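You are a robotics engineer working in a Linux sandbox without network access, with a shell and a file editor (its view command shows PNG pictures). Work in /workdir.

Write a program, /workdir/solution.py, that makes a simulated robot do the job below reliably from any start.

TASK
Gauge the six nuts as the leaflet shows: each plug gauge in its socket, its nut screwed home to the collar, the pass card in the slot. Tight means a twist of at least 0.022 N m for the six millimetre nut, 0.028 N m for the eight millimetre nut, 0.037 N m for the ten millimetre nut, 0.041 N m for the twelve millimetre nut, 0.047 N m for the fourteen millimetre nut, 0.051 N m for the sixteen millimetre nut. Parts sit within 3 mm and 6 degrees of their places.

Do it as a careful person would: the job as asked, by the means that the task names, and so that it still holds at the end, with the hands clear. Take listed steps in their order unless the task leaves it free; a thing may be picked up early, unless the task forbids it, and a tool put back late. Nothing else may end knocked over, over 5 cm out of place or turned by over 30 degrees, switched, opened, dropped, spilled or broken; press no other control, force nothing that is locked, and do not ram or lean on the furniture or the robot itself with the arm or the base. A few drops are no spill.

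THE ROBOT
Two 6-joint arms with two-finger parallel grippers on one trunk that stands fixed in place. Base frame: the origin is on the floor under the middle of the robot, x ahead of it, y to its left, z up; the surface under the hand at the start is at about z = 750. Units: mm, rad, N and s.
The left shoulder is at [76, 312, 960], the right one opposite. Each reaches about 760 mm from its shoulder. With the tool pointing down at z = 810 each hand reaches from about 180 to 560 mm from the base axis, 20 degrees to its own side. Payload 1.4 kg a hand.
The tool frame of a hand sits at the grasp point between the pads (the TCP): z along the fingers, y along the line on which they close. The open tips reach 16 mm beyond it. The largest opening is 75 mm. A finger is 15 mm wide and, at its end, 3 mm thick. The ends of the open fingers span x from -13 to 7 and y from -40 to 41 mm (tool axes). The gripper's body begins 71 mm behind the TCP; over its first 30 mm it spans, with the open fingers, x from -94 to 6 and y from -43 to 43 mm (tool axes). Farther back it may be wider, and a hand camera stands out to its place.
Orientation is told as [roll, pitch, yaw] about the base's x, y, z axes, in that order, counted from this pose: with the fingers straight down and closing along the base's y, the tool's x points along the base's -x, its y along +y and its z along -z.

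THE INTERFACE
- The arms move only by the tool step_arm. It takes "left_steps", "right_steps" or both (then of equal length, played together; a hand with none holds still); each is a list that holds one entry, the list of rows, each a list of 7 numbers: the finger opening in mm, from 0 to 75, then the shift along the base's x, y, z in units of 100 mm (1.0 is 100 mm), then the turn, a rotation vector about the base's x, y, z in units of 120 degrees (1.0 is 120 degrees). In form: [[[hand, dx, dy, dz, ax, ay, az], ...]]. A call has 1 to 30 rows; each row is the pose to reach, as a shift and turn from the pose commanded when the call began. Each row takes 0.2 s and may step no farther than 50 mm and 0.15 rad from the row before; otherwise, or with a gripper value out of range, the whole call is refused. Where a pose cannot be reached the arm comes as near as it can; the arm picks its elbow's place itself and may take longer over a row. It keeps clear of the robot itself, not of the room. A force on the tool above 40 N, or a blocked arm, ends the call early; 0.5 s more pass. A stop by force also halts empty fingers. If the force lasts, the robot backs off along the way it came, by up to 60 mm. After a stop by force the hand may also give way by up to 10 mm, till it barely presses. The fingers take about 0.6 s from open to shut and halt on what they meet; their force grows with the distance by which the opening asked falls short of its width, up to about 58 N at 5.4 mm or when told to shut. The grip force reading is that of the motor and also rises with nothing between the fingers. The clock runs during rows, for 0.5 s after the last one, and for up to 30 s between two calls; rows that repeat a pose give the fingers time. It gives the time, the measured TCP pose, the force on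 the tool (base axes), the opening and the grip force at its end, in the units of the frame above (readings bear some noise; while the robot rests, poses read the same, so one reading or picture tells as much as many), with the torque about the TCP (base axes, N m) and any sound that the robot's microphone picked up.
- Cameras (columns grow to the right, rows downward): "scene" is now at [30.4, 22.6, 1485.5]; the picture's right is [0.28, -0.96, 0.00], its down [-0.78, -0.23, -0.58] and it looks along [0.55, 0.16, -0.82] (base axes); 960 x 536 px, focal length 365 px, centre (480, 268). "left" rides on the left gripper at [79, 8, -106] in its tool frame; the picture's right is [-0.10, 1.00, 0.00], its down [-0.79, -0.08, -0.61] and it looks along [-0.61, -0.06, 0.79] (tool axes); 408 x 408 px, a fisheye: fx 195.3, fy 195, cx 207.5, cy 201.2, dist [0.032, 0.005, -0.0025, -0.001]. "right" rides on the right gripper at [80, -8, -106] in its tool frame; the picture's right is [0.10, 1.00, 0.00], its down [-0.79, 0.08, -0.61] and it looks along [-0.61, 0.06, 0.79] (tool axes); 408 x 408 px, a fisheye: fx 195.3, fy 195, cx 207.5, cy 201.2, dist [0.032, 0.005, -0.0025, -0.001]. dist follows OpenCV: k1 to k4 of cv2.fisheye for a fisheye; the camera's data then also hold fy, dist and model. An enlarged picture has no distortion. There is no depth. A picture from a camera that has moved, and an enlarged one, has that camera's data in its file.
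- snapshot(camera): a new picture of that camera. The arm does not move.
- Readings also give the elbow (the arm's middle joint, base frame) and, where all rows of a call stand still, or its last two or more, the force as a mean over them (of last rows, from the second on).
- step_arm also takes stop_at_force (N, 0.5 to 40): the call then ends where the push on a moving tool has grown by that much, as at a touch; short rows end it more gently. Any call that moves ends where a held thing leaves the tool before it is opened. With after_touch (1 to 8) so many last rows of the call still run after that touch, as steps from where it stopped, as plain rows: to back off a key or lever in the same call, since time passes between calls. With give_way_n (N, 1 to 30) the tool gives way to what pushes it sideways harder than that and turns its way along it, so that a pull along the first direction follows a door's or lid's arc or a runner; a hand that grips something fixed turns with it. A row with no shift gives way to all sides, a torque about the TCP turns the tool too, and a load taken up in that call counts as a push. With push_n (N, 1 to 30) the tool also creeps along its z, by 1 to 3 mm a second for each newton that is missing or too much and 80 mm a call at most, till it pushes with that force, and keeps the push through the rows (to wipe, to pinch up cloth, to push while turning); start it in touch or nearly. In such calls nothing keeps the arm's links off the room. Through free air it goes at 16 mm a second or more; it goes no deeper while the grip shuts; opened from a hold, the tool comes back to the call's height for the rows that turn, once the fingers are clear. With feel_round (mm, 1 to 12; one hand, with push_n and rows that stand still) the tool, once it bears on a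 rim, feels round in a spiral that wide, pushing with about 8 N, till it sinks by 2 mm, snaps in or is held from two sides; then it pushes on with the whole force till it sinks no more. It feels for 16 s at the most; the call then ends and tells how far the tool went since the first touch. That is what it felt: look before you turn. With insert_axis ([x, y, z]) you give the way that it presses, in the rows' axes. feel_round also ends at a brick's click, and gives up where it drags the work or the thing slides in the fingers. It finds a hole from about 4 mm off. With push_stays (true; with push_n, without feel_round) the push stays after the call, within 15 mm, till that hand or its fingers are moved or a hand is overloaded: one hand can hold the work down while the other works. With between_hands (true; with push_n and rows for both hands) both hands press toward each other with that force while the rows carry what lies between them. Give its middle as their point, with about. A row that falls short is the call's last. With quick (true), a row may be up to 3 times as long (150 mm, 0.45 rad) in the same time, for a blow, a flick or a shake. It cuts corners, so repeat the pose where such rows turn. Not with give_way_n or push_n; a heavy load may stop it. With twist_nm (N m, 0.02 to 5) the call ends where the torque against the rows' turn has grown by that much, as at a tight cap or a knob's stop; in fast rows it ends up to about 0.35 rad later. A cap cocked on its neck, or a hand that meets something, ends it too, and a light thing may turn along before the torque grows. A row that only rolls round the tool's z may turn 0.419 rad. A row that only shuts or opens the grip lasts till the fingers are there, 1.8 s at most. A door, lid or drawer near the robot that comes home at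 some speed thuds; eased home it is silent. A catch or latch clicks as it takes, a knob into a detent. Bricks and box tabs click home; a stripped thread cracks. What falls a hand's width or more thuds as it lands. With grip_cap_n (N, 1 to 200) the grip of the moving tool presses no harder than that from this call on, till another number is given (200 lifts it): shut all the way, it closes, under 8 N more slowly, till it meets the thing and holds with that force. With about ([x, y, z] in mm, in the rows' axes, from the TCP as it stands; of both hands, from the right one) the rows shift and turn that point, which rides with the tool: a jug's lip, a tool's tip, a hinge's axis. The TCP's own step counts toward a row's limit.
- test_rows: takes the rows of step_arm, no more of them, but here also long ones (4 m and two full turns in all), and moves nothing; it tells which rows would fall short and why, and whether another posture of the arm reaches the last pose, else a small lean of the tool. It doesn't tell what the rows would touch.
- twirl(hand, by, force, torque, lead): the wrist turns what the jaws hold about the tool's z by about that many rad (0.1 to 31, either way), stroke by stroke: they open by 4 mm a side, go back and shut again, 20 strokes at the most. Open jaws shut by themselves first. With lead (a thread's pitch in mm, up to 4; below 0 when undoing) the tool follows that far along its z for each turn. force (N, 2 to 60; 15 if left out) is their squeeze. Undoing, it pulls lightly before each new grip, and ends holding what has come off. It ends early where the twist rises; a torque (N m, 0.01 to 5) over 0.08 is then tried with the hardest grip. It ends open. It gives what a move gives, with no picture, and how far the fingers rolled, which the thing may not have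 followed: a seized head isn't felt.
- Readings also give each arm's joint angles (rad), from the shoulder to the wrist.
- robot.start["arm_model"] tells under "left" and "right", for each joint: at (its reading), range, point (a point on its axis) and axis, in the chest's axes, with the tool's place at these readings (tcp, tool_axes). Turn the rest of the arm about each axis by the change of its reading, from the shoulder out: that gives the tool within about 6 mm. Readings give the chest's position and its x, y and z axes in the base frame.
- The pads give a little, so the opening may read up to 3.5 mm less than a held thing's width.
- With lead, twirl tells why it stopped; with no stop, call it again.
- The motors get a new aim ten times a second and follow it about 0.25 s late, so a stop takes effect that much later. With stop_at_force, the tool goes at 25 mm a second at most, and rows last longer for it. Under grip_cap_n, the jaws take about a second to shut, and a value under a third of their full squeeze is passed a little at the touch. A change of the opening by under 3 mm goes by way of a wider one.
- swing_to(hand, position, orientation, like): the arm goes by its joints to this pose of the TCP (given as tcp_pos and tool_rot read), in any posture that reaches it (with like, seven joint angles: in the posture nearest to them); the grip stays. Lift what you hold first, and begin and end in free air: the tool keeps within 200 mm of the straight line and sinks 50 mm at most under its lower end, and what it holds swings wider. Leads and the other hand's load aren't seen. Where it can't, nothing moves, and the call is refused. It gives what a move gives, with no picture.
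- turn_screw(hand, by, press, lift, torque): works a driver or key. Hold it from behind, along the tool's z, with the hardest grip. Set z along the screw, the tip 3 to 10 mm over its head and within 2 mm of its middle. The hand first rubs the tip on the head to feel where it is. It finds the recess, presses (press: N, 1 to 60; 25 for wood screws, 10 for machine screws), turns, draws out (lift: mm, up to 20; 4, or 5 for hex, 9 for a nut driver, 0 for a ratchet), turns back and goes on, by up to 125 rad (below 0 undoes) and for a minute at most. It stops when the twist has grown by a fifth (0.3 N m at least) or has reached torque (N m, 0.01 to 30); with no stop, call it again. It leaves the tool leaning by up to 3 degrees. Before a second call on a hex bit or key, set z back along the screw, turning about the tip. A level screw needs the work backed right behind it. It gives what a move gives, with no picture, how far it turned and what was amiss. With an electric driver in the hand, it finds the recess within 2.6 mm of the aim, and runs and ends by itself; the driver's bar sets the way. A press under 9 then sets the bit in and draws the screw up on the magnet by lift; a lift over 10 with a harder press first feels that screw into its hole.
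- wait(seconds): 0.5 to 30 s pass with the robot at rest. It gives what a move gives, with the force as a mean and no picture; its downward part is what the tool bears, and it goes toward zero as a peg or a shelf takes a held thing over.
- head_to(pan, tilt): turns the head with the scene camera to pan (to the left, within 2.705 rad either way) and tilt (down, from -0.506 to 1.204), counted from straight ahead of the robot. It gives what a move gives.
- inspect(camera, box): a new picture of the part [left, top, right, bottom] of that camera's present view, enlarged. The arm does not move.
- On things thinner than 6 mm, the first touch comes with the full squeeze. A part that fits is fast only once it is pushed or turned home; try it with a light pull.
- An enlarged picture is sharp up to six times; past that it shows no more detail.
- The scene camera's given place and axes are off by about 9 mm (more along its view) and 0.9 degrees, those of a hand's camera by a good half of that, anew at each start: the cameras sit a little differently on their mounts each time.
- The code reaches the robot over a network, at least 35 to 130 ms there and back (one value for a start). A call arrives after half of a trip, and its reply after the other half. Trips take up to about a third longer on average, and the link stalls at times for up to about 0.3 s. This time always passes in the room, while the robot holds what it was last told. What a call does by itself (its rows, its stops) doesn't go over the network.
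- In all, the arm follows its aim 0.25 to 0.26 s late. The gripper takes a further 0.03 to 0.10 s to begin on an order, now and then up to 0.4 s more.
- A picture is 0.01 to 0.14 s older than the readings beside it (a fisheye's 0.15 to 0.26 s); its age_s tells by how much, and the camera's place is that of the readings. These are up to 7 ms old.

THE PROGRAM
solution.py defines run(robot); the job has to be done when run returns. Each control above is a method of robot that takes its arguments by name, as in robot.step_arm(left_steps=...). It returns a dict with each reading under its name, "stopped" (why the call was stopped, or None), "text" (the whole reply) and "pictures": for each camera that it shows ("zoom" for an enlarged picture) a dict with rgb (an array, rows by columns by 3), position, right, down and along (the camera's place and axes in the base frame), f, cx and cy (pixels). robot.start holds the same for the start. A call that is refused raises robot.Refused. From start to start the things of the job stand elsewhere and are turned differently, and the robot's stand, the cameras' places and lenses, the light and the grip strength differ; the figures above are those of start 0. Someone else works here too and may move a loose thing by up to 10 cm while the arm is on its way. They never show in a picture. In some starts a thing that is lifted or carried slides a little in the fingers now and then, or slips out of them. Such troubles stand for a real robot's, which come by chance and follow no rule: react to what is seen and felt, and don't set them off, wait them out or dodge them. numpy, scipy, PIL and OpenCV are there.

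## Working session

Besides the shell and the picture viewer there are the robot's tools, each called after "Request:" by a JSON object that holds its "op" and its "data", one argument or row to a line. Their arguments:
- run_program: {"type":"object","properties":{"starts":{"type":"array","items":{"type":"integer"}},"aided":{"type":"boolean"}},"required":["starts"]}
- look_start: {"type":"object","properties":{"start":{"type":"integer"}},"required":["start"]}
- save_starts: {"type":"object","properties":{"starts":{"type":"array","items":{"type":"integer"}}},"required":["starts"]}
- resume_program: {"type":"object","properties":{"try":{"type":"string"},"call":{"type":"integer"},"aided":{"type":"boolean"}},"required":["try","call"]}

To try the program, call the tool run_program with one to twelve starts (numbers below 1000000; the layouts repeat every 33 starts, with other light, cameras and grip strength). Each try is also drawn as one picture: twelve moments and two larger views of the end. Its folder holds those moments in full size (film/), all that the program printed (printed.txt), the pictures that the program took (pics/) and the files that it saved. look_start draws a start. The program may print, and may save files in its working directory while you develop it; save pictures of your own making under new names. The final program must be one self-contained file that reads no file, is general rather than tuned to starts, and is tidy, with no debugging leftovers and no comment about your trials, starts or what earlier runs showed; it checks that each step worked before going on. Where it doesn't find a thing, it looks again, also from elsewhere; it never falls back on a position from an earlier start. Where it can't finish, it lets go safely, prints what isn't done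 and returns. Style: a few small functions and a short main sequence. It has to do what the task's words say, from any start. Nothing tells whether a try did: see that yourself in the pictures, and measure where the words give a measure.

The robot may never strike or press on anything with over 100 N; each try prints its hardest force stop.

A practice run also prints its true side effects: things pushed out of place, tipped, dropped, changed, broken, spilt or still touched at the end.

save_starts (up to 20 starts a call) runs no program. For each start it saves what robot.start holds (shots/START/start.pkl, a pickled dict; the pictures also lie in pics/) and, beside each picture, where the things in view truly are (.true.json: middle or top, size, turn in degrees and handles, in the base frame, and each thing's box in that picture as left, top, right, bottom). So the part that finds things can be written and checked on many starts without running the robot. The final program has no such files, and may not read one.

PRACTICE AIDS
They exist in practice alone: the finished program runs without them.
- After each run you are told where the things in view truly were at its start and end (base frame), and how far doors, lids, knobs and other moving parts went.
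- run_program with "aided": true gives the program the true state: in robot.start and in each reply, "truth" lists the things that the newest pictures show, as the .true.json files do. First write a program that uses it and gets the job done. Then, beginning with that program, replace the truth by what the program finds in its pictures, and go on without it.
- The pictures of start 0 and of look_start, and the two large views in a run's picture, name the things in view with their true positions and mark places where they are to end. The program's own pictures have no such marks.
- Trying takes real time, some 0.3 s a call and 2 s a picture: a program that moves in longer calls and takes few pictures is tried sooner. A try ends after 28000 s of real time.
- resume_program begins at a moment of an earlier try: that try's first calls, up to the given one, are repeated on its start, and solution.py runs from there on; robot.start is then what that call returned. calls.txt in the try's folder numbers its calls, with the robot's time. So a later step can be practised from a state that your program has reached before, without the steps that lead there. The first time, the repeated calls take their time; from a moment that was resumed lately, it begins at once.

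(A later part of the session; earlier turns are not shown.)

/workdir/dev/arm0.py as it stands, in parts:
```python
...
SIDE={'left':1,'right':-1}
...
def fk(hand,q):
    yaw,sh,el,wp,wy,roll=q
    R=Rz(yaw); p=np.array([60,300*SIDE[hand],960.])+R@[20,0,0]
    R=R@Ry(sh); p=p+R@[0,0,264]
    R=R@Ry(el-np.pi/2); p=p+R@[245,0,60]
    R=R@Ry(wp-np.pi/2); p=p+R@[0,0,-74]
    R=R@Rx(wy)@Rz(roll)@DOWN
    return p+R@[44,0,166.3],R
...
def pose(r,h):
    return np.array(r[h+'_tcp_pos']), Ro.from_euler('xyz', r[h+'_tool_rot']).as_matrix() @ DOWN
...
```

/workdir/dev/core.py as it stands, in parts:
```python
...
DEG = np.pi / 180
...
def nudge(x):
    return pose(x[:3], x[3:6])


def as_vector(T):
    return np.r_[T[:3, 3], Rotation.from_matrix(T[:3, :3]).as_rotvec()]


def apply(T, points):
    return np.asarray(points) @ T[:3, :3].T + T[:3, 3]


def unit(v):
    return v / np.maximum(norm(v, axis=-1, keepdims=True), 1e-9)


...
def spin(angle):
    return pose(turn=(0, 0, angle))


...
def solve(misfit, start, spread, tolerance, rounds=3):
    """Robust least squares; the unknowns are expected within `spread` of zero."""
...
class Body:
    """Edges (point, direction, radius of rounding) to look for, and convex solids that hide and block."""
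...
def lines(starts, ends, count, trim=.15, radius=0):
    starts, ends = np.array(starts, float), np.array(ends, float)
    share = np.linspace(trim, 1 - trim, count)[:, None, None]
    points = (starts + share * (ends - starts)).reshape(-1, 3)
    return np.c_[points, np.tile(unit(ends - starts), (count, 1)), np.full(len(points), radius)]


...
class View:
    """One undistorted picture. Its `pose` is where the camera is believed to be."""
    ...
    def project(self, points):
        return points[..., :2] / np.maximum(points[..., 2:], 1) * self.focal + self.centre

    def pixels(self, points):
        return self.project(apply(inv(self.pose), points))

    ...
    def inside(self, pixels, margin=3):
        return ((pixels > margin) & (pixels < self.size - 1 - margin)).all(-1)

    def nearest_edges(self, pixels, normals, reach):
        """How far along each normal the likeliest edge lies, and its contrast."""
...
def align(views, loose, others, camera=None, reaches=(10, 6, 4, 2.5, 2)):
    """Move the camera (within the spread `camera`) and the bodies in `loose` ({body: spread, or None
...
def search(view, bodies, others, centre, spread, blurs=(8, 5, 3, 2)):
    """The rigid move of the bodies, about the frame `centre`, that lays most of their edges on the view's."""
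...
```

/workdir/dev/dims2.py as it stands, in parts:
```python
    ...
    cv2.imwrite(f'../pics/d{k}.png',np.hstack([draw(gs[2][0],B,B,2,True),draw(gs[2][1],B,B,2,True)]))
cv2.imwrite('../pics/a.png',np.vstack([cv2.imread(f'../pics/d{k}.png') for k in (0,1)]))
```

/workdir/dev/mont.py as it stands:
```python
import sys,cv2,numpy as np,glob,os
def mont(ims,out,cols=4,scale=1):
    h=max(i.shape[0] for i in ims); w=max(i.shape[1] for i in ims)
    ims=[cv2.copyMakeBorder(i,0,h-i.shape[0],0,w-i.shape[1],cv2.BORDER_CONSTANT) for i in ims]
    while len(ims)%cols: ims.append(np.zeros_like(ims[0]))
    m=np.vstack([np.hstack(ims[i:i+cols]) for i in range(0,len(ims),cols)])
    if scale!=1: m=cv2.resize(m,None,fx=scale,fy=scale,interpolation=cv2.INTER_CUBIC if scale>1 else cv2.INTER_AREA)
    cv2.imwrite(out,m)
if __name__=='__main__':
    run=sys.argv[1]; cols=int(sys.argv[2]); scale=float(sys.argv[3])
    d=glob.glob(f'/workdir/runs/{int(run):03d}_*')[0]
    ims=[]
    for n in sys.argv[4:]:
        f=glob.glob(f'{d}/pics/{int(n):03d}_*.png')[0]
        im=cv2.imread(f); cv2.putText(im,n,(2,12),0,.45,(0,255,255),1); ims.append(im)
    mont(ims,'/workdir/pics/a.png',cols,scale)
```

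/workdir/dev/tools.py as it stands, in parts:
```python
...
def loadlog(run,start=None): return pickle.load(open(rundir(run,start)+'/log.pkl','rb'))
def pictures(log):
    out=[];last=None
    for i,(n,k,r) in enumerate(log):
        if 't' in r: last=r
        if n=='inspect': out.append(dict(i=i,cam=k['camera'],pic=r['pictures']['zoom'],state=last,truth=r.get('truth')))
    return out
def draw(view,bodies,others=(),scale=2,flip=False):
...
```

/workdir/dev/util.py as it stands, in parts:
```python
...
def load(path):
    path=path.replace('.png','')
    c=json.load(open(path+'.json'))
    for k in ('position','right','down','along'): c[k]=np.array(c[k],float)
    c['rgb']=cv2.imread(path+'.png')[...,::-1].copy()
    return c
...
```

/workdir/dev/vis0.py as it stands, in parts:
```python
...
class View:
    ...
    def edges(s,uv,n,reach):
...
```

```bash
cd /workdir; cat > dev/kin1.py <<'E'
import sys; sys.path.insert(0,'/workdir/dev')
from tools import *
import arm0
from scipy.optimize import least_squares
D=pickle.load(open('/workdir/dev/fix6.pkl','rb'))
def T(pR):
    M=np.eye(4); M[:3,3]=pR[0]; M[:3,:3]=pR[1]; return M
def frames(hand,q):
    yaw,sh,el,wp,wy,roll=q
    out=[]
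    A=pose((60,300*arm0.SIDE[hand],960)); out.append((A[:3,3],A[:3,2]))
    A=A@spin(yaw)@pose((20,0,0)); out.append((A[:3,3],A[:3,1]))
    A=A@pose(turn=(0,sh,0))@pose((0,0,264)); out.append((A[:3,3],A[:3,1]))
    A=A@pose(turn=(0,el-np.pi/2,0))@pose((245,0,60)); out.append((A[:3,3],A[:3,1]))
    A=A@pose(turn=(0,wp-np.pi/2,0))@pose((0,0,-74)); out.append((A[:3,3],A[:3,0]))
    A=A@pose(turn=(wy,0,0)); out.append((A[:3,3],A[:3,2]))
    A=A@spin(roll)@pose(turn=(0,np.pi,0))
    return out,A
def grav(hand,q):
    J,A=frames(hand,q)
    masses=[(2,1.4,(J[1][0]+J[2][0])/2),(3,1.0,(J[2][0]+J[3][0])/2),(4,.45,(J[3][0]+J[4][0])/2),(5,.4,apply(A,(0,0,15))),(6,.8,apply(A,(20,0,80)))]
    return np.array([sum(m*np.cross(c-p,[0,0,-9.81e-3])@a for k,m,c in masses if k>j) for j,(p,a) in enumerate(J)])
if __name__=='__main__':
  for mode in ('off','off+flex','off+flex+bl'):
    print(mode)
    for (st,h),rows in D.items():
        G=np.array([grav(h,r['q']) for r in rows]); Q=np.array([r['q'] for r in rows])
        dq=np.vstack([np.zeros(6),np.diff(Q,axis=0)])
        mount=inv(T(arm0.fk(h,rows[0]['q'])))@rows[0]['read']
        def res(x,prior=True):
            out=[]
            for r,g,d in zip(rows,G,dq):
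                q=r['q']+x[:6]
                if 'flex' in mode: q=q+x[18:24]*(g-G[2])
                if 'bl' in mode: q=q+x[24:30]*np.tanh(d/.004)
                F=T(arm0.fk(h,q))@inv(T(arm0.fk(h,r['q'])))
                c=pose((450,0,750))
                pred=c@nudge(x[12:18])@inv(c)@F@r['read']@nudge(x[6:12])
                e=as_vector(pose((0,0,-130))@inv(pred)@r['true']@pose((0,0,130)))
                out.append(e/[.3,.3,.3,.001,.001,.001])
            if not prior: return np.array(out)*[.3,.3,.3,.001/DEG,.001/DEG,.001/DEG]
            return np.r_[np.ravel(out),x[:6]/.03,x[6:9]/3,x[9:12]/.006,x[12:15]/7,x[15:18]/[.004,.004,.01],x[18:24]/.03,x[24:30]/.005]
        s=least_squares(res,np.zeros(30),loss='soft_l1',x_scale=np.r_[[.01]*6,[1]*3,[.01]*3,[1]*3,[.01]*15]); x=s.x
        e=res(x,False)
        print(st,h[0],'rms',np.sqrt((e**2).mean(0)),'dq',x[:6]/DEG,'mt',x[6:9].round(1),x[9:12]/DEG,'W',x[12:15].round(1),x[15:18]/DEG)
        if mode!='off': print('      flex',x[18:24]/DEG,'bl',x[24:30]/DEG)
  print(G)
E
python3 dev/kin1.py
```

```text
off
36 l rms [1.07 0.61 0.51 0.24 0.12 0.11] dq [ 0.94 -0.77  1.78  1.31 -0.51  1.17] mt [-0.2  9.2 10.9] [ 0.95 -0.48 -0.41] W [14.1  5.3 -9.7] [ 0.12 -0.04 -0.39]
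36 r rms [0.67 0.27 0.22 0.09 0.14 0.05] dq [-0.03 -0.56  0.66 -1.62  0.83 -1.5 ] mt [  3.    1.8 -11.1] [-0.36 -0.3  -0.23] W [ 5.1  3.5 -5. ] [-0.06 -0.05 -0.  ]
38 l rms [0.84 0.46 0.28 0.1  0.1  0.12] dq [ 0.01 -0.62  0.62 -0.07  1.31 -0.5 ] mt [ 2.3  4.8 -1.6] [0.12 0.26 0.13] W [-11.3  -4.1 -10.8] [-0.1  -0.01  0.48]
38 r rms [0.74 0.4  0.2  0.05 0.08 0.03] dq [ 0.95 -0.28  0.42 -1.58 -0.92  2.68] mt [-0.4 -0.  -1.4] [0.42 0.11 0.01] W [-11.1  -3.9  -7.2] [-0.1  -0.11  0.04]
41 l rms [1.09 0.86 1.03 0.35 0.16 0.09] dq [ 1.09 -0.6  -0.18  4.58 -2.5   0.66] mt [5.7 9.1 1.5] [ 0.18 -0.05 -0.18] W [ 13.5  -0.2 -18.3] [-0.59  0.2  -0.11]
41 r rms [0.77 0.34 0.17 0.06 0.08 0.04] dq [-0.02 -0.72  1.48 -3.61  0.33  3.84] mt [ 2.1  2.9 -5.8] [-0.17 -0.03 -0.23] W [-7.5  1.  -2.6] [-0.03 -0.07 -0.25]
43 l rms [1.02 0.86 0.32 0.18 0.11 0.08] dq [-0.1  -0.64 -0.48 -0.74 -0.61 -2.77] mt [ -2.2   7.9 -11.7] [0.35 0.14 0.33] W [ -3.7  -3.1 -18. ] [ 0.51 -0.27  0.26]
43 r rms [0.74 0.28 0.22 0.05 0.08 0.04] dq [ 0.08 -0.5   1.52 -0.52 -1.35  2.42] mt [ 0.1  4.2 -9. ] [-0.3   0.01 -0.08] W [ 4.7 -4.3 -3.7] [ 0.   -0.01  0.37]
off+flex
36 l rms [1.1  0.57 0.55 0.26 0.1  0.08] dq [ 0.94 -0.51  1.02  2.19 -0.4   1.29] mt [ 0.   5.3 13.1] [ 0.46 -0.6  -0.52] W [13.   6.6 -6.8] [ 0.27 -0.11 -0.43]
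      flex [-0.    0.01  0.06  0.71  1.23  0.01] bl [0. 0. 0. 0. 0. 0.]
36 r rms [0.63 0.21 0.18 0.05 0.14 0.05] dq [-0.08 -0.78  0.77 -1.44  0.74 -1.39] mt [  3.    0.1 -10.1] [-0.48 -0.25 -0.21] W [ 5.   4.3 -3.7] [ 0.02  0.07 -0.03]
      flex [-0.    0.06  0.01  0.32  0.39 -0.08] bl [0. 0. 0. 0. 0. 0.]
38 l rms [0.81 0.35 0.35 0.07 0.1  0.12] dq [-0.04 -0.44  0.51  0.01  1.42 -0.49] mt [1.9 2.7 0.4] [0.02 0.32 0.18] W [-12.6  -3.3  -7.4] [-0.24  0.01  0.43]
      flex [-0.    0.03  0.23  0.23  1.07 -0.15] bl [0. 0. 0. 0. 0. 0.]
38 r rms [0.73 0.28 0.18 0.04 0.08 0.02] dq [ 0.96 -0.34  0.7  -1.75 -1.    2.72] mt [-0.3 -1.  -0.7] [0.35 0.13 0.02] W [-11.   -3.5  -5.3] [-0.03 -0.08  0.03]
      flex [-0.    0.05  0.26 -0.05  0.42 -0.09] bl [0. 0. 0. 0. 0. 0.]
41 l rms [1.08 0.83 1.   0.29 0.14 0.08] dq [ 1.21 -0.02 -0.77  4.97 -2.68  0.6 ] mt [5.4 6.6 3.3] [-0.21  0.04 -0.08] W [ 11.8   0.4 -13.7] [-0.56  0.2  -0.13]
      flex [-0.   -0.05  0.17  0.45  1.45 -0.01] bl [0. 0. 0. 0. 0. 0.]
41 r rms [0.73 0.23 0.18 0.04 0.08 0.04] dq [-0.03 -1.08  1.99 -3.67  0.27  3.91] mt [ 2.3  1.7 -5. ] [-0.24 -0.02 -0.21] W [-6.2  1.8 -1.3] [ 0.02 -0.04 -0.27]
      flex [ 0.    0.08  0.12  0.11  0.49 -0.06] bl [0. 0. 0. 0. 0. 0.]
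43 l rms [1.02 0.38 0.48 0.19 0.11 0.07] dq [-0.12 -0.27 -0.56 -0.84 -0.56 -2.78] mt [ -2.2   5.5 -10.1] [0.25 0.16 0.38] W [ -4.8  -2.6 -12.7] [ 0.38 -0.29  0.26]
      flex [ 0.    0.02  0.78 -0.42  0.36 -0.09] bl [0. 0. 0. 0. 0. 0.]
43 r rms [0.73 0.19 0.19 0.04 0.08 0.04] dq [ 0.07 -0.3   1.66 -0.77 -1.43  2.5 ] mt [ 0.1  2.8 -7.9] [-0.4   0.03 -0.07] W [ 4.2 -3.9 -0.1] [0.08 0.02 0.33]
      flex [-0.    0.05  0.28 -0.02  0.7  -0.1 ] bl [0. 0. 0. 0. 0. 0.]
off+flex+bl
36 l rms [0.74 0.56 0.58 0.19 0.09 0.09] dq [ 0.85 -0.16  0.85  2.3  -0.43  1.32] mt [-0.4  6.  12. ] [ 0.25 -0.44 -0.38] W [13.9  6.5 -6. ] [ 0.16 -0.07 -0.45]
      flex [-0.    0.01 -0.03  0.76  2.77  0.04] bl [-0.15 -0.03  0.02  0.08 -0.06 -0.02]
36 r rms [0.36 0.23 0.19 0.03 0.13 0.04] dq [-0.11 -0.46  0.2  -1.02  0.92 -1.46] mt [  2.9  -0.3 -10.3] [-0.63 -0.27 -0.23] W [ 4.1  3.3 -4.5] [-0.12 -0.01 -0.03]
      flex [-0.    0.02 -0.07  0.46  1.21  0.04] bl [-0.11 -0.03 -0.02 -0.02 -0.02 -0.02]
38 l rms [0.43 0.3  0.39 0.05 0.09 0.11] dq [ 0.15  0.16 -0.19  0.14  1.33 -0.56] mt [ 1.9  2.  -0.2] [-0.06  0.15  0.09] W [-14.3  -3.3  -5.7] [-0.1  -0.05  0.49]
      flex [ 0.    0.01  0.14  0.36  1.7  -0.06] bl [-0.12 -0.02  0.03  0.05 -0.05 -0.02]
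38 r rms [0.3  0.18 0.13 0.04 0.06 0.04] dq [ 1.05  0.43 -0.27 -1.37 -0.83  2.51] mt [-0.2 -1.3 -1.2] [ 0.22 -0.01 -0.08] W [-12.3  -6.   -4.3] [-0.15 -0.18  0.09]
      flex [0.   0.03 0.19 0.06 1.31 0.  ] bl [-0.11 -0.03 -0.01  0.01 -0.01 -0.02]
41 l rms [0.62 0.77 1.18 0.28 0.14 0.09] dq [ 1.17 -0.14 -0.87  5.15 -2.81  0.82] mt [5.5 6.1 2.5] [-0.35 -0.   -0.15] W [ 13.1   1.5 -15. ] [-0.2   0.13 -0.19]
      flex [-0.   -0.03  0.12  0.41  2.57  0.07] bl [-0.12 -0.04  0.02  0.06 -0.02 -0.04]
41 r rms [0.36 0.17 0.14 0.03 0.06 0.05] dq [-0.06 -0.39  0.82 -3.08  0.39  3.84] mt [ 2.1  1.6 -5.5] [-0.36 -0.04 -0.24] W [-8.8  0.6 -2.1] [-0.08 -0.1  -0.24]
      flex [ 0.    0.04  0.06  0.24  1.15 -0.03] bl [-0.11 -0.02 -0.02 -0.01 -0.04 -0.04]
43 l rms [0.42 0.29 0.61 0.16 0.07 0.07] dq [-0.02 -0.17 -0.57 -0.68 -0.73 -2.78] mt [ -2.5   3.9 -11. ] [0.09 0.11 0.32] W [ -3.2  -3.9 -10.4] [ 0.48 -0.51  0.29]
      flex [-0.    0.05  0.58 -0.22  1.61  0.02] bl [-0.13 -0.04 -0.    0.03 -0.03 -0.01]
43 r rms [0.3  0.13 0.19 0.04 0.05 0.05] dq [ 0.14  0.5   0.45 -0.23 -1.31  2.4 ] mt [ 0.2  2.6 -8.5] [-0.51 -0.01 -0.1 ] W [ 1.5 -5.7 -0.5] [-0.03 -0.03  0.3 ]
      flex [ 0.    0.01  0.2   0.11  1.21 -0.03] bl [-0.12 -0.02 -0.01  0.   -0.04 -0.04]
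[[ 0.    9.47  5.97  0.99  0.    0.  ]
 [ 0.    9.92  5.78  0.86  0.15  0.  ]
 [ 0.    9.6   5.78  0.98  0.01 -0.  ]
 [ 0.    9.91  5.8   0.85 -0.15  0.  ]
 [ 0.    9.59  5.8   0.98 -0.01  0.  ]
 [ 0.    9.48  5.79  0.98 -0.   -0.  ]
 [ 0.    9.57  5.86  1.01 -0.    0.  ]
 [ 0.    9.64  5.81  0.98  0.01 -0.  ]
 [ 0.    9.64  5.81  0.98  0.   -0.  ]
 [ 0.    9.64  5.73  0.99  0.   -0.  ]
 [ 0.    9.62  5.74  0.96 -0.    0.  ]
 [ 0.    9.31  5.55  0.48 -0.16  0.  ]
 [ 0.    9.24  5.55  0.53  0.14  0.  ]
 [ 0.    9.07  5.43  0.3   0.   -0.  ]
 [ 0.    8.36  6.11  1.09  0.   -0.  ]]
```

```bash
cd /workdir; python3 - <<'E'
import sys; sys.path.insert(0,'dev')
from tools import *
log=loadlog(6,38); P=pictures(log)
ims=[]
for p in P:
    if p['cam']=='right' and log[p['i']][1]['box'][0]==135 and len(ims)<4:
        im=p['pic']['rgb'][::-1,::-1,::-1].astype(float)/255
        im=(im**.45*255).astype(np.uint8)
        im=cv2.resize(im,None,fx=2,fy=2,interpolation=cv2.INTER_CUBIC)
        cv2.putText(im,f"{p['i']} {p['state']['right_finger_gap']}",(2,12),0,.45,(0,255,255),1); ims.append(im)
mont(ims,'pics/a.png',2,1)
E
```

```text
(no output)
```

View /workdir/pics/a.png

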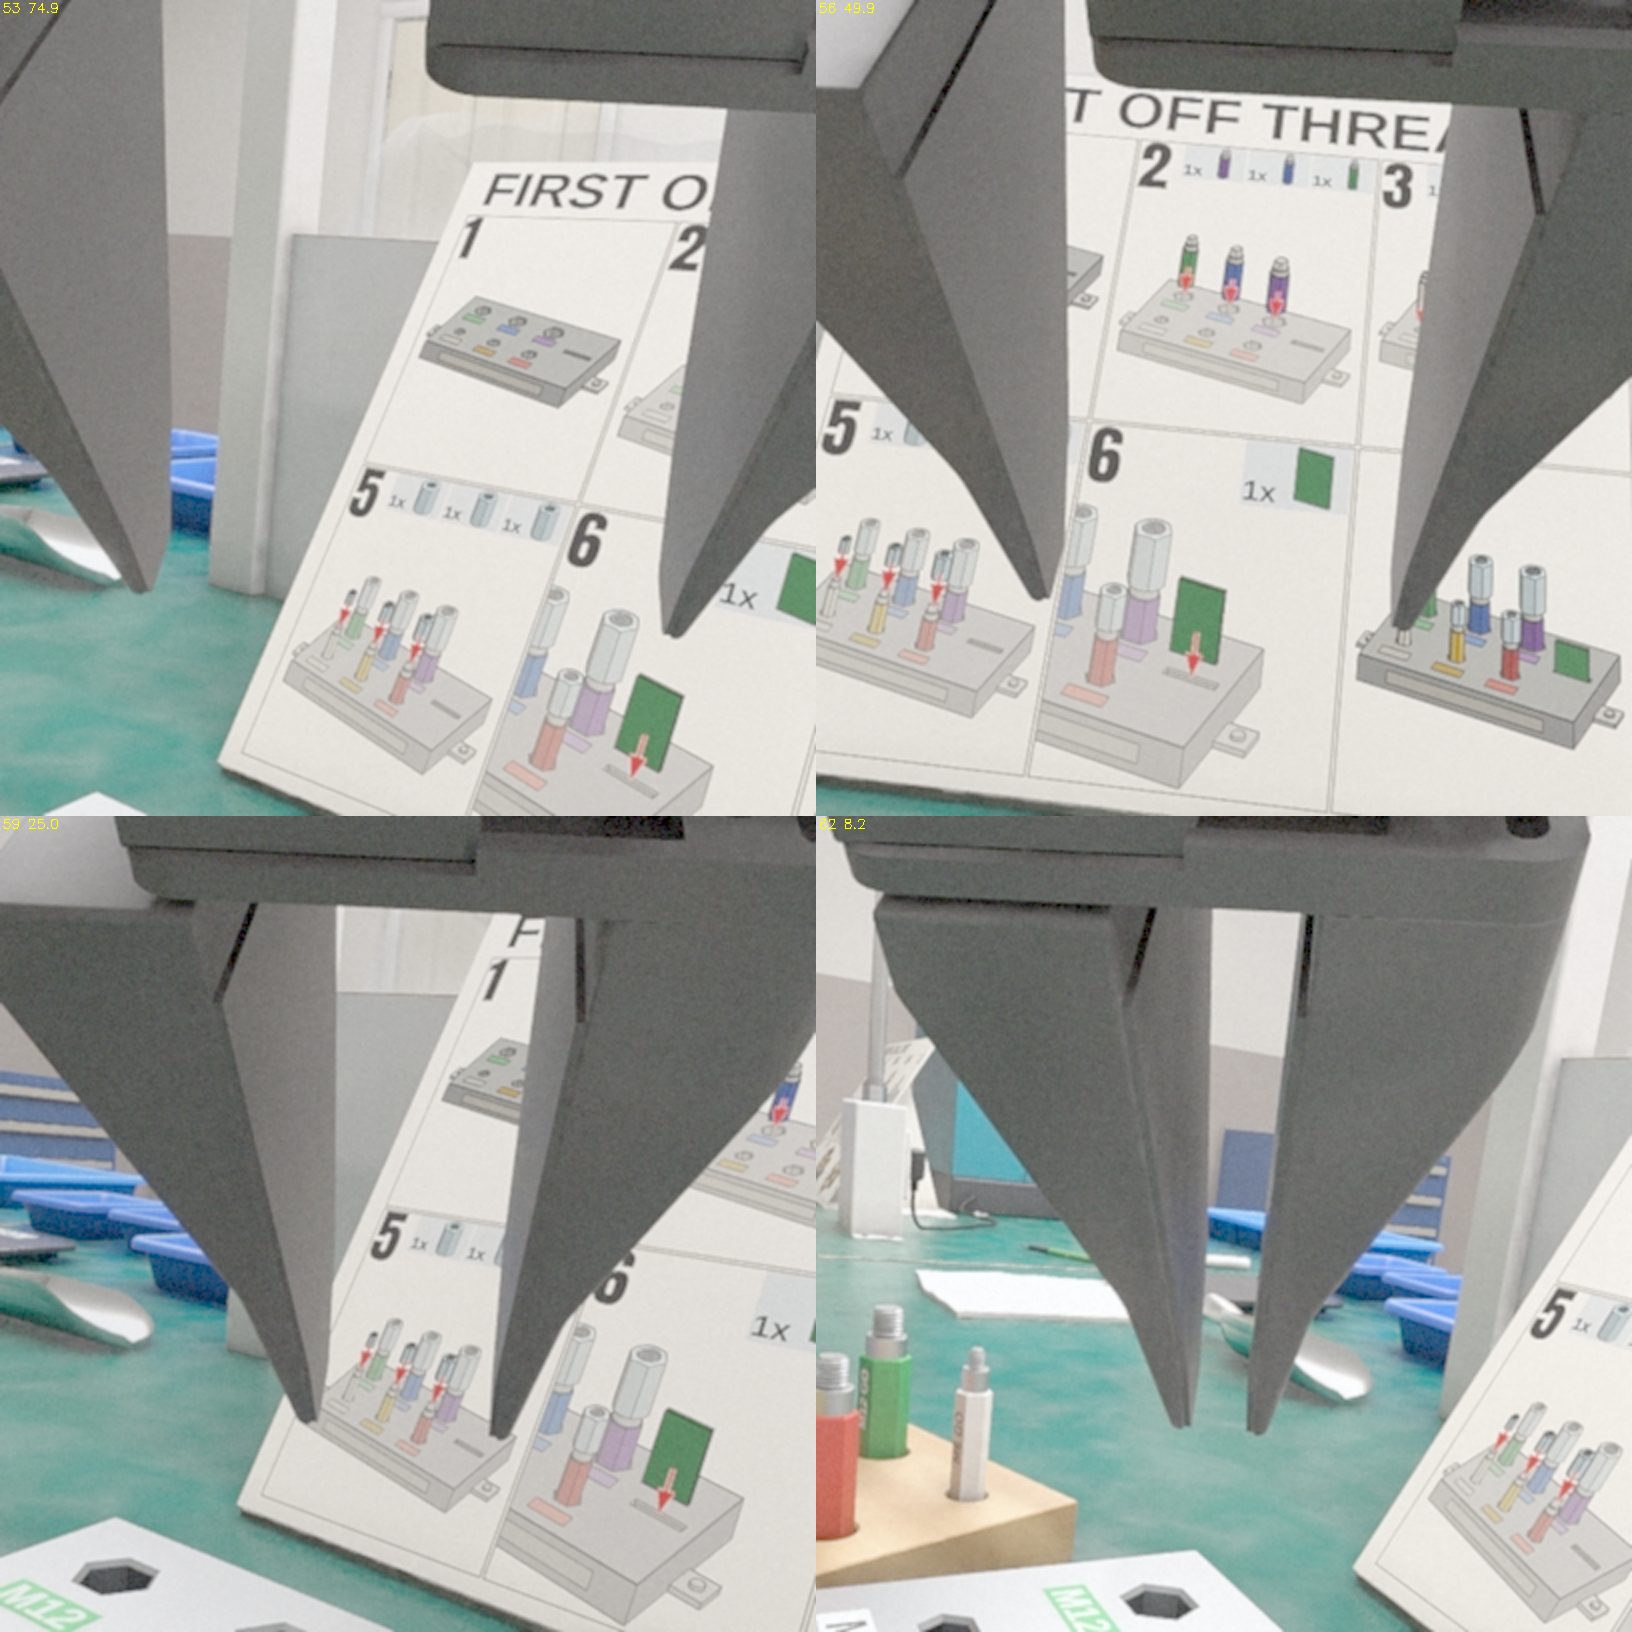

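```bash
cd /workdir; cat > dev/fing0.py <<'E'
import sys; sys.path.insert(0,'/workdir/dev')
from tools import *
import arm0
from kin1 import T
log=loadlog(6,38); P={p['i']:p for p in pictures(log)}
def ray(i,px,ox,oy):
    p=P[i]; v=View(p['pic']); C=inv(T(arm0.pose(p['state'],'right')))@v.pose
    u=np.array([407-((px[0]-ox+.5)/2-.5),407-((px[1]-oy+.5)/2-.5)])
    d=C[:3,:3]@[*((u-v.centre)/v.focal),1]
    return C[:3,3],unit(d),p['state']['right_finger_gap']
O={53:(0,0),56:(816,0),59:(0,816),62:(816,816)}
pts={
'tip_in':[(53,(150,592)),(53,(668,636)),(56,(1047,599)),(56,(1398,627)),(59,(316,1421)),(59,(494,1436)),(62,(1190,1426)),(62,(1250,1431))],
'tip_out':[(53,(139,590)),(53,(679,635)),(56,(1032,595)),(56,(1411,626)),(59,(303,1418)),(59,(509,1437)),(62,(1173,1424)),(62,(1267,1432))],
'far_kink':[(53,(166,545)),(53,(659,580)),(56,(1063,545)),(56,(1392,570)),(59,(329,1365)),(59,(490,1385))],
'out_kink':[(56,(960,467)),(56,(1487,512)),(59,(242,1294)),(59,(570,1318)),(62,(1125,1303)),(62,(1315,1312)),(53,(775,521))],
'near_top':[(56,(903,178)),(56,(1540,215)),(59,(220,1001)),(59,(582,1022)),(62,(1127,1003)),(62,(1304,1017))],
'out_top':[(62,(900,997)),(62,(1504,1078))],
}
for k,L in pts.items():
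    A=[];b=[]
    for i,px in L:
        c,d,g=ray(i,px,*O[i]); s=np.sign((c+d*130)[1])
        c=c*[1,s,1]-[0,g/2,0]; d=d*[1,s,1]
        M=np.eye(3)-np.outer(d,d); A.append(M); b.append(M@c)
    x,res,_,_=np.linalg.lstsq(np.vstack(A),np.concatenate(b),rcond=None)
    print(k,x,np.sqrt(res/len(L)))
for px in [(163,0),(170,300),(168,450),(0,272),(60,400),(100,485)]:
    c,d,g=ray(53,px,0,0); s=np.sign((c+d*130)[1]); t=(s*g/2-c[1])/d[1]; print(px,c+t*d)
for px in [(727,115),(700,300),(680,430),(815,300),(770,420),(720,520)]:
    c,d,g=ray(53,px,0,0); s=np.sign((c+d*130)[1]); t=(s*g/2-c[1])/d[1]; print(px,c+t*d)
E
python3 dev/fing0.py
```

```text
tip_in [ 4.16 -0.32  7.16] [0.91]
tip_out [2.99 1.94 8.6 ] [1.08]
far_kink [-2.65 -1.7   3.91] [1.11]
out_kink [  3.47   6.79 -18.42] [1.02]
near_top [  6.44   2.67 -60.15] [0.81]
out_top [ 24.39  15.49 -69.79] [1.47]
(163, 0) [-49.79  37.45 -49.44]
(170, 300) [-28.52  37.45 -17.98]
(168, 450) [-14.52  37.45  -1.84]
(0, 272) [  8.89  37.45 -50.99]
(60, 400) [  7.38  37.45 -33.26]
(100, 485) [  6.03  37.45 -17.78]
(727, 115) [-49.38 -37.45 -37.91]
(700, 300) [-36.05 -37.45 -17.64]
(680, 430) [-26.18 -37.45  -1.35]
(815, 300) [  2.88 -37.45 -48.66]
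(770, 420) [  3.9  -37.45 -33.93]
(720, 520) [  1.44 -37.45 -14.22]
```

```bash
cd /workdir; cat > dev/fing1.py <<'E'
import sys; sys.path.insert(0,'/workdir/dev')
from tools import *
import arm0
from kin1 import T
from scipy.optimize import least_squares
V0=np.array([(4,0,8),(-12,0,-1),(-48,0,-43),(3,2,8.6),(3.5,6.8,-18.4),(14,22,-55),(7,0,-55),(5.5,0,-15)],float)
SEG=[(0,1,5),(1,2,14),(3,4,10),(4,5,12),(0,7,6),(7,6,8)]
def finger(V,s):
    V=V*[1,s,1]
    e=[lines([V[a]],[V[b]],n,.1) for a,b,n in SEG]
    b=Body.__new__(Body); b.name='f'; b.edges=np.vstack(e); b.planes=[]; return b
def visible(V,s,g,eye):
    n=np.concatenate([[k]*n for k,(a,b,n) in enumerate(SEG)])
    inner=(eye[1]*s<g/2-3)
    return np.where(n<2,inner,np.where(n>=4,eye[1]*s>g/2+1,True))
data=[]
for st in (36,38,41,43):
    log=loadlog(6,st)
    for h in ('left','right'):
        vs=[]
        for p in pictures(log):
            if p['cam']==h and log[p['i']][1]['box'][0]==135:
                v=View(p['pic']); v.image=cv2.GaussianBlur(np.float32((p['pic']['rgb']/255)**.6*255),(0,0),.7)
                v.nom=inv(T(arm0.pose(p['state'],h)))@v.pose; v.gap=p['state'][h+'_finger_gap']; vs.append(v)
        data.append((st,h,vs))
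M=[]
for st,h,vs in data:
    xs=[]
    for v in vs[:2]+vs[4:]:
        if v.gap<40: continue
        v.pose=v.nom; B=[]
        for s in (1,-1):
            b=finger(V0,s); b.pose=pose((0,s*v.gap/2,0)); b.edges=b.edges[visible(V0,s,v.gap,v.pose[:3,3])]; B.append(b)
        m=search(v,B,[],v.pose,[4,4,7,.006,.006,.006],(10,6,3,2)); v.pose=inv(m)@v.pose
        align([v],dict.fromkeys(B),[],(4,4,7,.006,.006,.006))
        xs.append(as_vector(inv(v.nom)@v.pose))
    print(st,h,np.array(xs)[:,:3].ravel()); M.append(np.median(xs,0))
M=np.array(M); V=V0.copy()
free=np.ones_like(V,bool); free[[0,1,2,6,7],1]=False
for reach in (8,5,3,2,2):
    obs=[]
    for k,(st,h,vs) in enumerate(data):
        for v in vs:
            v.pose=v.nom@nudge(M[k])
            for s in (1,-1):
                b=finger(V,s); pts=b.edges[:,:3]+(0,s*v.gap/2,0); px=v.pixels(pts)
                n=unit(v.pixels(pts+.1*b.edges[:,3:6])-px)[:,::-1]*(1,-1)
                ok=visible(V,s,v.gap,v.pose[:3,3])&v.inside(px)
                off,c=v.nearest_edges(px,n,reach)
                obs.append((k,v,s,px+off[:,None]*n,n,ok*(c>2)*c/(c+8)))
    def res(x):
        Vx=V0.copy(); Vx[free]+=x[:free.sum()]; Mx=x[free.sum():].reshape(-1,6)
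        E={s:finger(Vx,s).edges[:,:3] for s in (1,-1)}; N=[inv(nudge(m)) for m in Mx]
        out=[((v.project(apply(N[k]@inv(v.nom),E[s]+(0,s*v.gap/2,0)))-f)*n).sum(1)*w for k,v,s,f,n,w in obs]
        return np.concatenate(out)
    x=solve(res,np.r_[(V-V0)[free],M.ravel()],np.r_[[3.]*free.sum(),np.tile([3,3,6,.005,.005,.005],8)],reach/4,2)
    V=V0.copy(); V[free]+=x[:free.sum()]; M=x[free.sum():].reshape(-1,6); r=res(x); print(reach,np.median(abs(r[r!=0])))
print(V)
for (st,h,vs),m in zip(data,M): print(st,h,m[:3],m[3:]/DEG)
ims=[]
for k in (0,3):
  for v in data[k][2][:3]:
    v.pose=v.nom@nudge(M[k]); B=[]
    for s in (1,-1):
        b=finger(V,s); b.pose=pose((0,s*v.gap/2,0)); b.edges=b.edges[visible(V,s,v.gap,v.pose[:3,3])]; B.append(b)
    ims.append(draw(v,B,scale=1.3,flip=True))
mont(ims,'/workdir/pics/a.png',3)
E
python3 dev/fing1.py
```

```text
36 left [-1.11 11.66  3.05 -2.14  7.23  8.49 -3.67 11.72  4.47 -3.56  9.63  5.13]
36 right [  0.98   8.03 -15.98   0.26   3.89  -7.23   0.85   6.7  -14.69   2.14   0.49 -16.78]
38 left [ 3.07  8.62 -7.89  1.51  3.41 -0.12  2.37  9.45 -7.3   2.46  4.05 -2.4 ]
38 right [ -1.46   0.64  -6.3   -4.82  -3.86 -25.8   -0.87   3.9   -5.86  -0.91   2.42  -4.28]
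41 left [ 5.1  10.75 -5.25  3.93 11.47 -4.3   4.82 10.34 -6.23  2.02 10.26 -2.4 ]
41 right [  3.93   7.14 -12.68   1.91   6.74  -6.83   3.92   8.02 -11.08   2.11   5.13  -6.77]
43 left [ -2.68  10.28 -18.86  -2.03   7.   -11.35  -3.63   9.51 -16.48  -3.36   5.64 -11.98]
43 right [ -0.98   7.95 -15.18  -0.76   3.76  -8.47   0.53   6.56 -13.74  -1.12   4.34  -9.03]
8 0.7659534263773051
5 0.6647057882843361
3 0.5979790005956773
2 0.5348850502168413
2 0.5279456725062197
[[  3.05   0.    13.92]
 [ -9.85   0.    10.67]
 [-45.32   0.   -44.59]
 [  5.88   3.42   8.67]
 [  6.17   8.12 -18.04]
 [ 19.02  22.43 -52.76]
 [  6.95   0.   -55.  ]
 [ -1.74   0.   -15.05]]
36 left [-1.72  4.81  7.84] [ 0.16 -0.24  0.17]
36 right [ 1.54  0.36 -9.84] [-0.13 -0.09  0.19]
38 left [ 1.8   2.23 -3.52] [ 0.18  0.09 -0.08]
38 right [-0.62 -3.87 -1.54] [ 0.16 -0.11 -0.02]
41 left [ 4.04  6.09 -1.52] [-0.17  0.46 -0.45]
41 right [ 2.85  2.22 -6.78] [ 0.05 -0.04 -0.19]
43 left [ -1.19   3.5  -14.16] [-0.26 -0.15  0.61]
43 right [ 0.47  1.14 -9.19] [-0.22 -0.31  0.04]
```

View /workdir/pics/a.png

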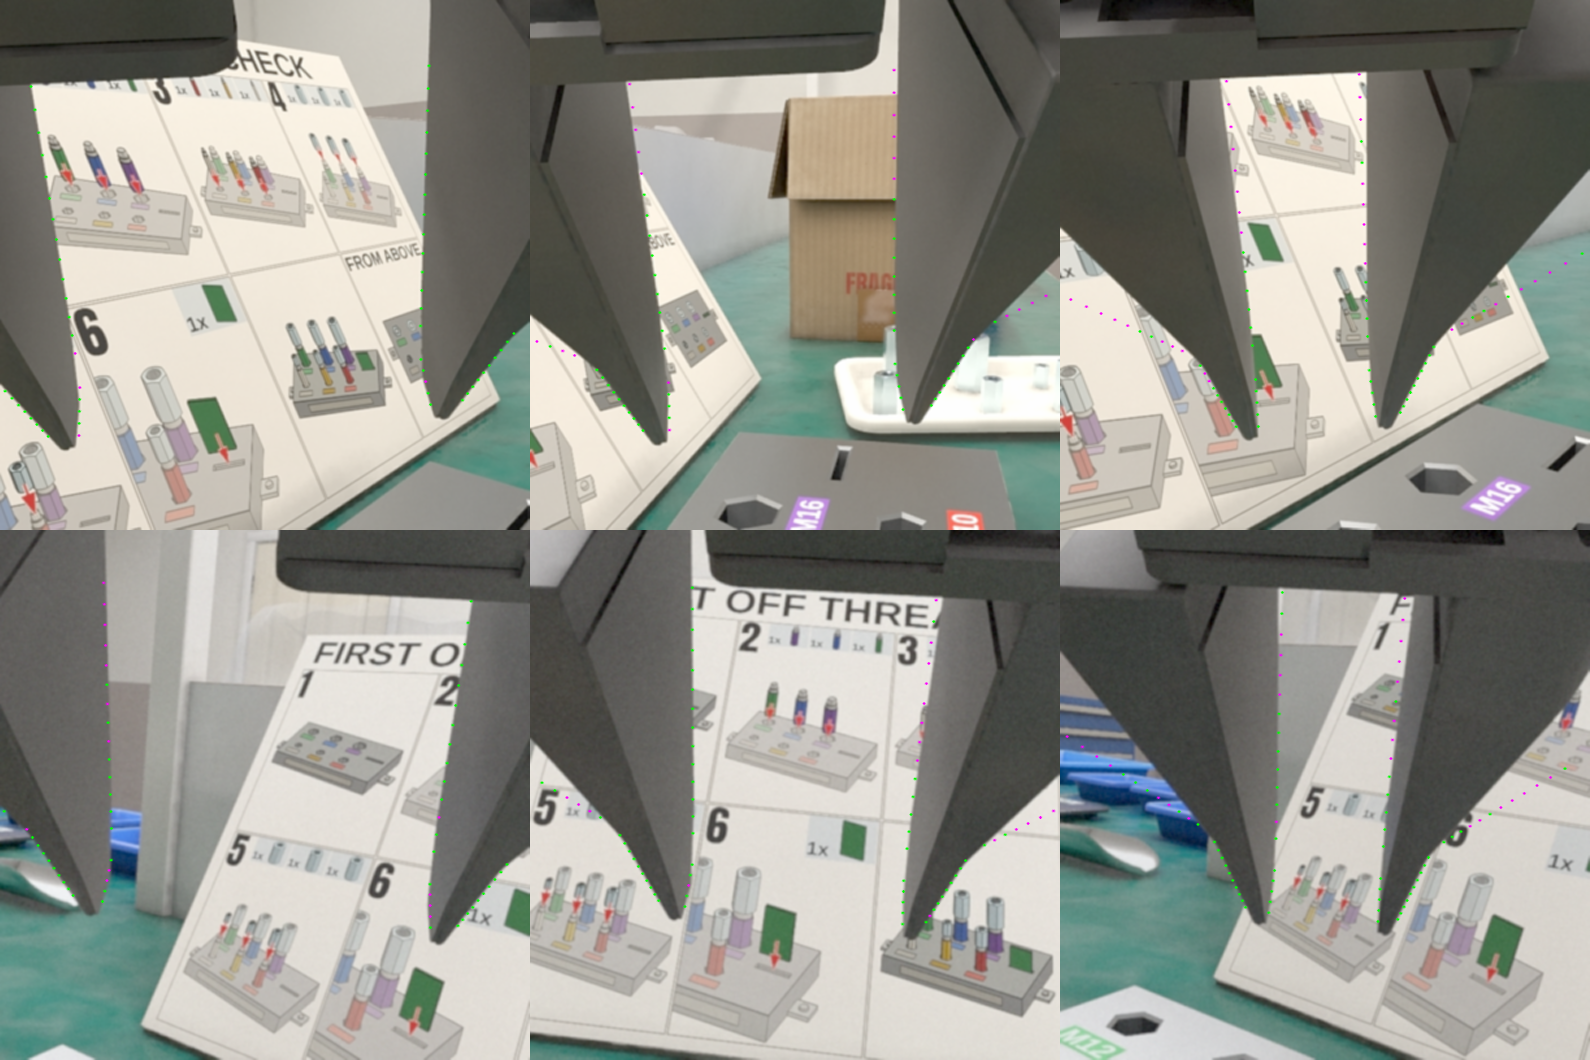

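```bash
cd /workdir; cat >> dev/fing0.py <<'E'
print()
for i,px in [(62,(1504,1078)),(62,(900,997)),(59,(0,1008)),(59,(815,1040)),(56,(1631,378)),(56,(816,322))]:
    c,d,g=ray(i,px,*O[i]); t=(6.5-c[0])/d[0]; x=c+t*d; print(px,x,abs(x[1])-g/2)
E
python3 dev/fing0.py | tail -6
sed -i 's/^V0=.*/V0=np.array([(4,-.3,9),(-8,-.5,4),(-48,-.5,-43),(3,2,9.6),(3.5,6.8,-18.4),(6.5,25,-46),(7,0,-55),(5.5,0,-15)],float)/; s/free\[\[0,1,2,6,7\],1\]=False/free[[6,7]]=False/; s/^SEG=.*/SEG=[(0,1,5),(1,2,14),(3,4,10),(4,5,12)]/; s/for reach in (8,5,3,2,2)/for reach in (12,8,5,3,2,2)/' dev/fing1.py; python3 dev/fing1.py
```

```text
(1504, 1078) [  6.5  -24.36 -55.14] 20.258476615759427
(900, 997) [  6.5   27.54 -59.77] 23.43611061243415
(0, 1008) [  6.5   35.59 -58.61] 23.086351006866984
(815, 1040) [  6.5  -33.61 -59.85] 21.10576467364332
(1631, 378) [  6.5  -39.23 -42.86] 14.279188314173542
(816, 322) [  6.5   40.85 -43.3 ] 15.90136078058006
36 left [-1.73 10.29  5.25 -1.68  7.69  9.66 -2.07 10.15  5.54 -4.29  7.89  6.67]
36 right [  2.07   5.98 -13.8    1.75   3.05  -4.8    1.54   6.07 -12.24   0.46   1.42  -6.18]
38 left [  1.95   6.87  -5.18   1.82   5.92 -13.11   3.12   7.32  -5.53   2.11   4.52  -0.92]
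38 right [ -1.47   1.39  -4.35  -4.12   4.28 -22.88  -1.91   1.91  -3.77  -1.58   0.4   -0.97]
41 left [ 5.76 10.76 -3.35  6.53  8.96 -0.03  6.87 12.85 -3.99  6.11  8.71  1.56]
41 right [ 2.79  8.05 -8.83  2.32  5.9  -4.58  2.82  7.49 -8.47  2.28  5.49 -6.11]
43 left [ -0.7    8.92 -17.06  -2.45   6.93 -11.76  -2.34  10.45 -17.02  -1.23   6.32  -8.44]
43 right [ -1.51   6.98 -12.81  -0.5    6.05  -7.36   1.1    6.67 -11.88   1.01   5.01  -6.96]
12 0.7086835850521201
8 0.558970082459209
5 0.5347372851018027
3 0.47363769195343386
2 0.44167673995198126
2 0.4385133927665103
[[ -0.48   0.06  15.06]
 [-11.7   -0.22   6.05]
 [-51.83   2.35 -39.44]
 [  6.94   3.36   9.85]
 [  7.15   8.73 -19.33]
 [  9.25  28.93 -42.28]
 [  7.     0.   -55.  ]
 [  5.5    0.   -15.  ]]
36 left [-1.28  3.3   8.18] [ 0.2  -0.46 -0.21]
36 right [  2.24  -0.64 -11.18] [-0.14 -0.33  0.23]
38 left [ 1.46  0.22 -3.74] [-0.1   0.18 -0.27]
38 right [-0.62 -4.26 -2.3 ] [ 0.44 -0.06  0.04]
41 left [ 3.56  4.52 -1.67] [-0.23  0.61 -0.53]
41 right [ 2.98  0.59 -7.18] [-0.07 -0.07  0.05]
43 left [ -0.92   2.55 -15.03] [-0.2  -0.29  0.61]
43 right [  0.26   0.45 -10.05] [-0.03 -0.18 -0.1 ]
```

View /workdir/pics/a.png

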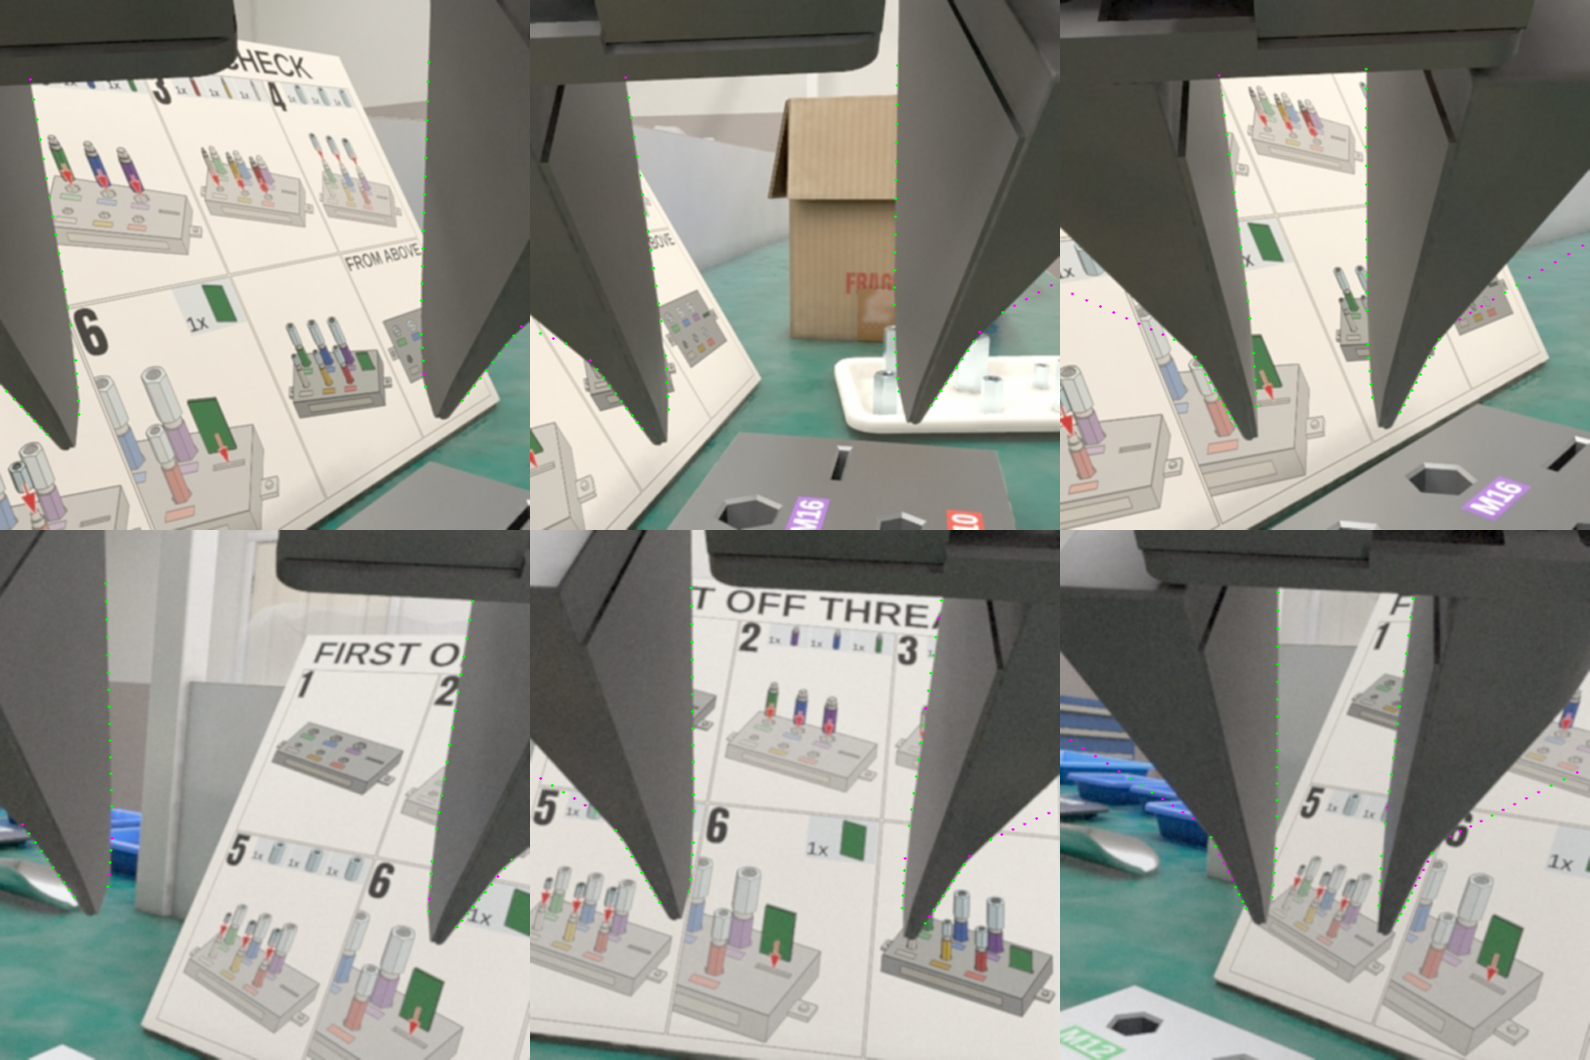

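```bash
cd /workdir; sed -i 's/^V0=.*/V0=np.array([(0,0,15),(-11.7,0,6),(-50,0,-40),(6.9,3.2,10),(7,8,-19.3),(7,22,-57),(7,0,-55),(5.5,0,-15)],float)/' dev/fing1.py; python3 dev/fing1.py
```

```text
36 left [-1.48  3.66  9.51 -2.33  4.34  9.03 -1.16  3.4   9.75 -3.61  5.14  8.39]
36 right [ -0.21   1.6  -10.05   1.39   3.96 -10.67   1.6    2.71  -9.78   0.5    4.08 -11.05]
38 left [ 1.27  0.77 -1.63  1.51  4.64 -3.94  2.22  3.28 -1.78  0.53  4.44 -3.59]
38 right [ -1.47  -4.61  -1.72  -2.19  -0.94 -22.64  -1.87  -3.94  -0.24  -0.19  -0.89  -1.44]
41 left [ 5.4   6.89 -0.21  4.18  8.75 -0.97  5.19  7.05 -0.43  4.36  8.61 -0.86]
41 right [ 3.35  2.28 -6.17  1.68  5.7  -7.12  0.88  2.29 -6.37  1.97  4.37 -6.42]
43 left [ -1.6    5.62 -14.46  -2.33   7.66 -14.39  -0.96   4.9  -13.81  -1.33   7.84 -15.42]
43 right [  0.83   4.04  -9.92   0.1    5.26  -9.51   0.3    2.65  -8.91   0.95   4.86 -10.01]
12 0.5551036013939001
8 0.46923090821923497
5 0.44587502298482995
3 0.4246263676191644
2 0.4089867608110888
2 0.4075513182956512
[[ -1.97   0.04  16.88]
 [-15.28  -0.03   3.01]
 [-52.15   2.44 -37.88]
 [  7.09   3.65  10.06]
 [  7.35   7.45 -12.22]
 [  7.86  25.16 -55.68]
 [  7.     0.   -55.  ]
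 [  5.5    0.   -15.  ]]
36 left [-1.33  2.88  9.16] [ 0.43 -0.45 -0.22]
36 right [  2.58  -1.74 -10.02] [-0.23 -0.45  0.23]
38 left [ 1.22 -0.75 -2.64] [-0.09  0.26 -0.27]
38 right [-0.29 -5.96 -0.83] [ 0.25 -0.18  0.07]
41 left [ 3.44  3.59 -0.56] [-0.2   0.65 -0.61]
41 right [ 3.17 -0.37 -6.22] [-0.08 -0.14  0.04]
43 left [ -0.74   2.24 -14.15] [ 0.   -0.35  0.61]
43 right [ 0.65 -0.36 -9.19] [-0.02 -0.33 -0.02]
```

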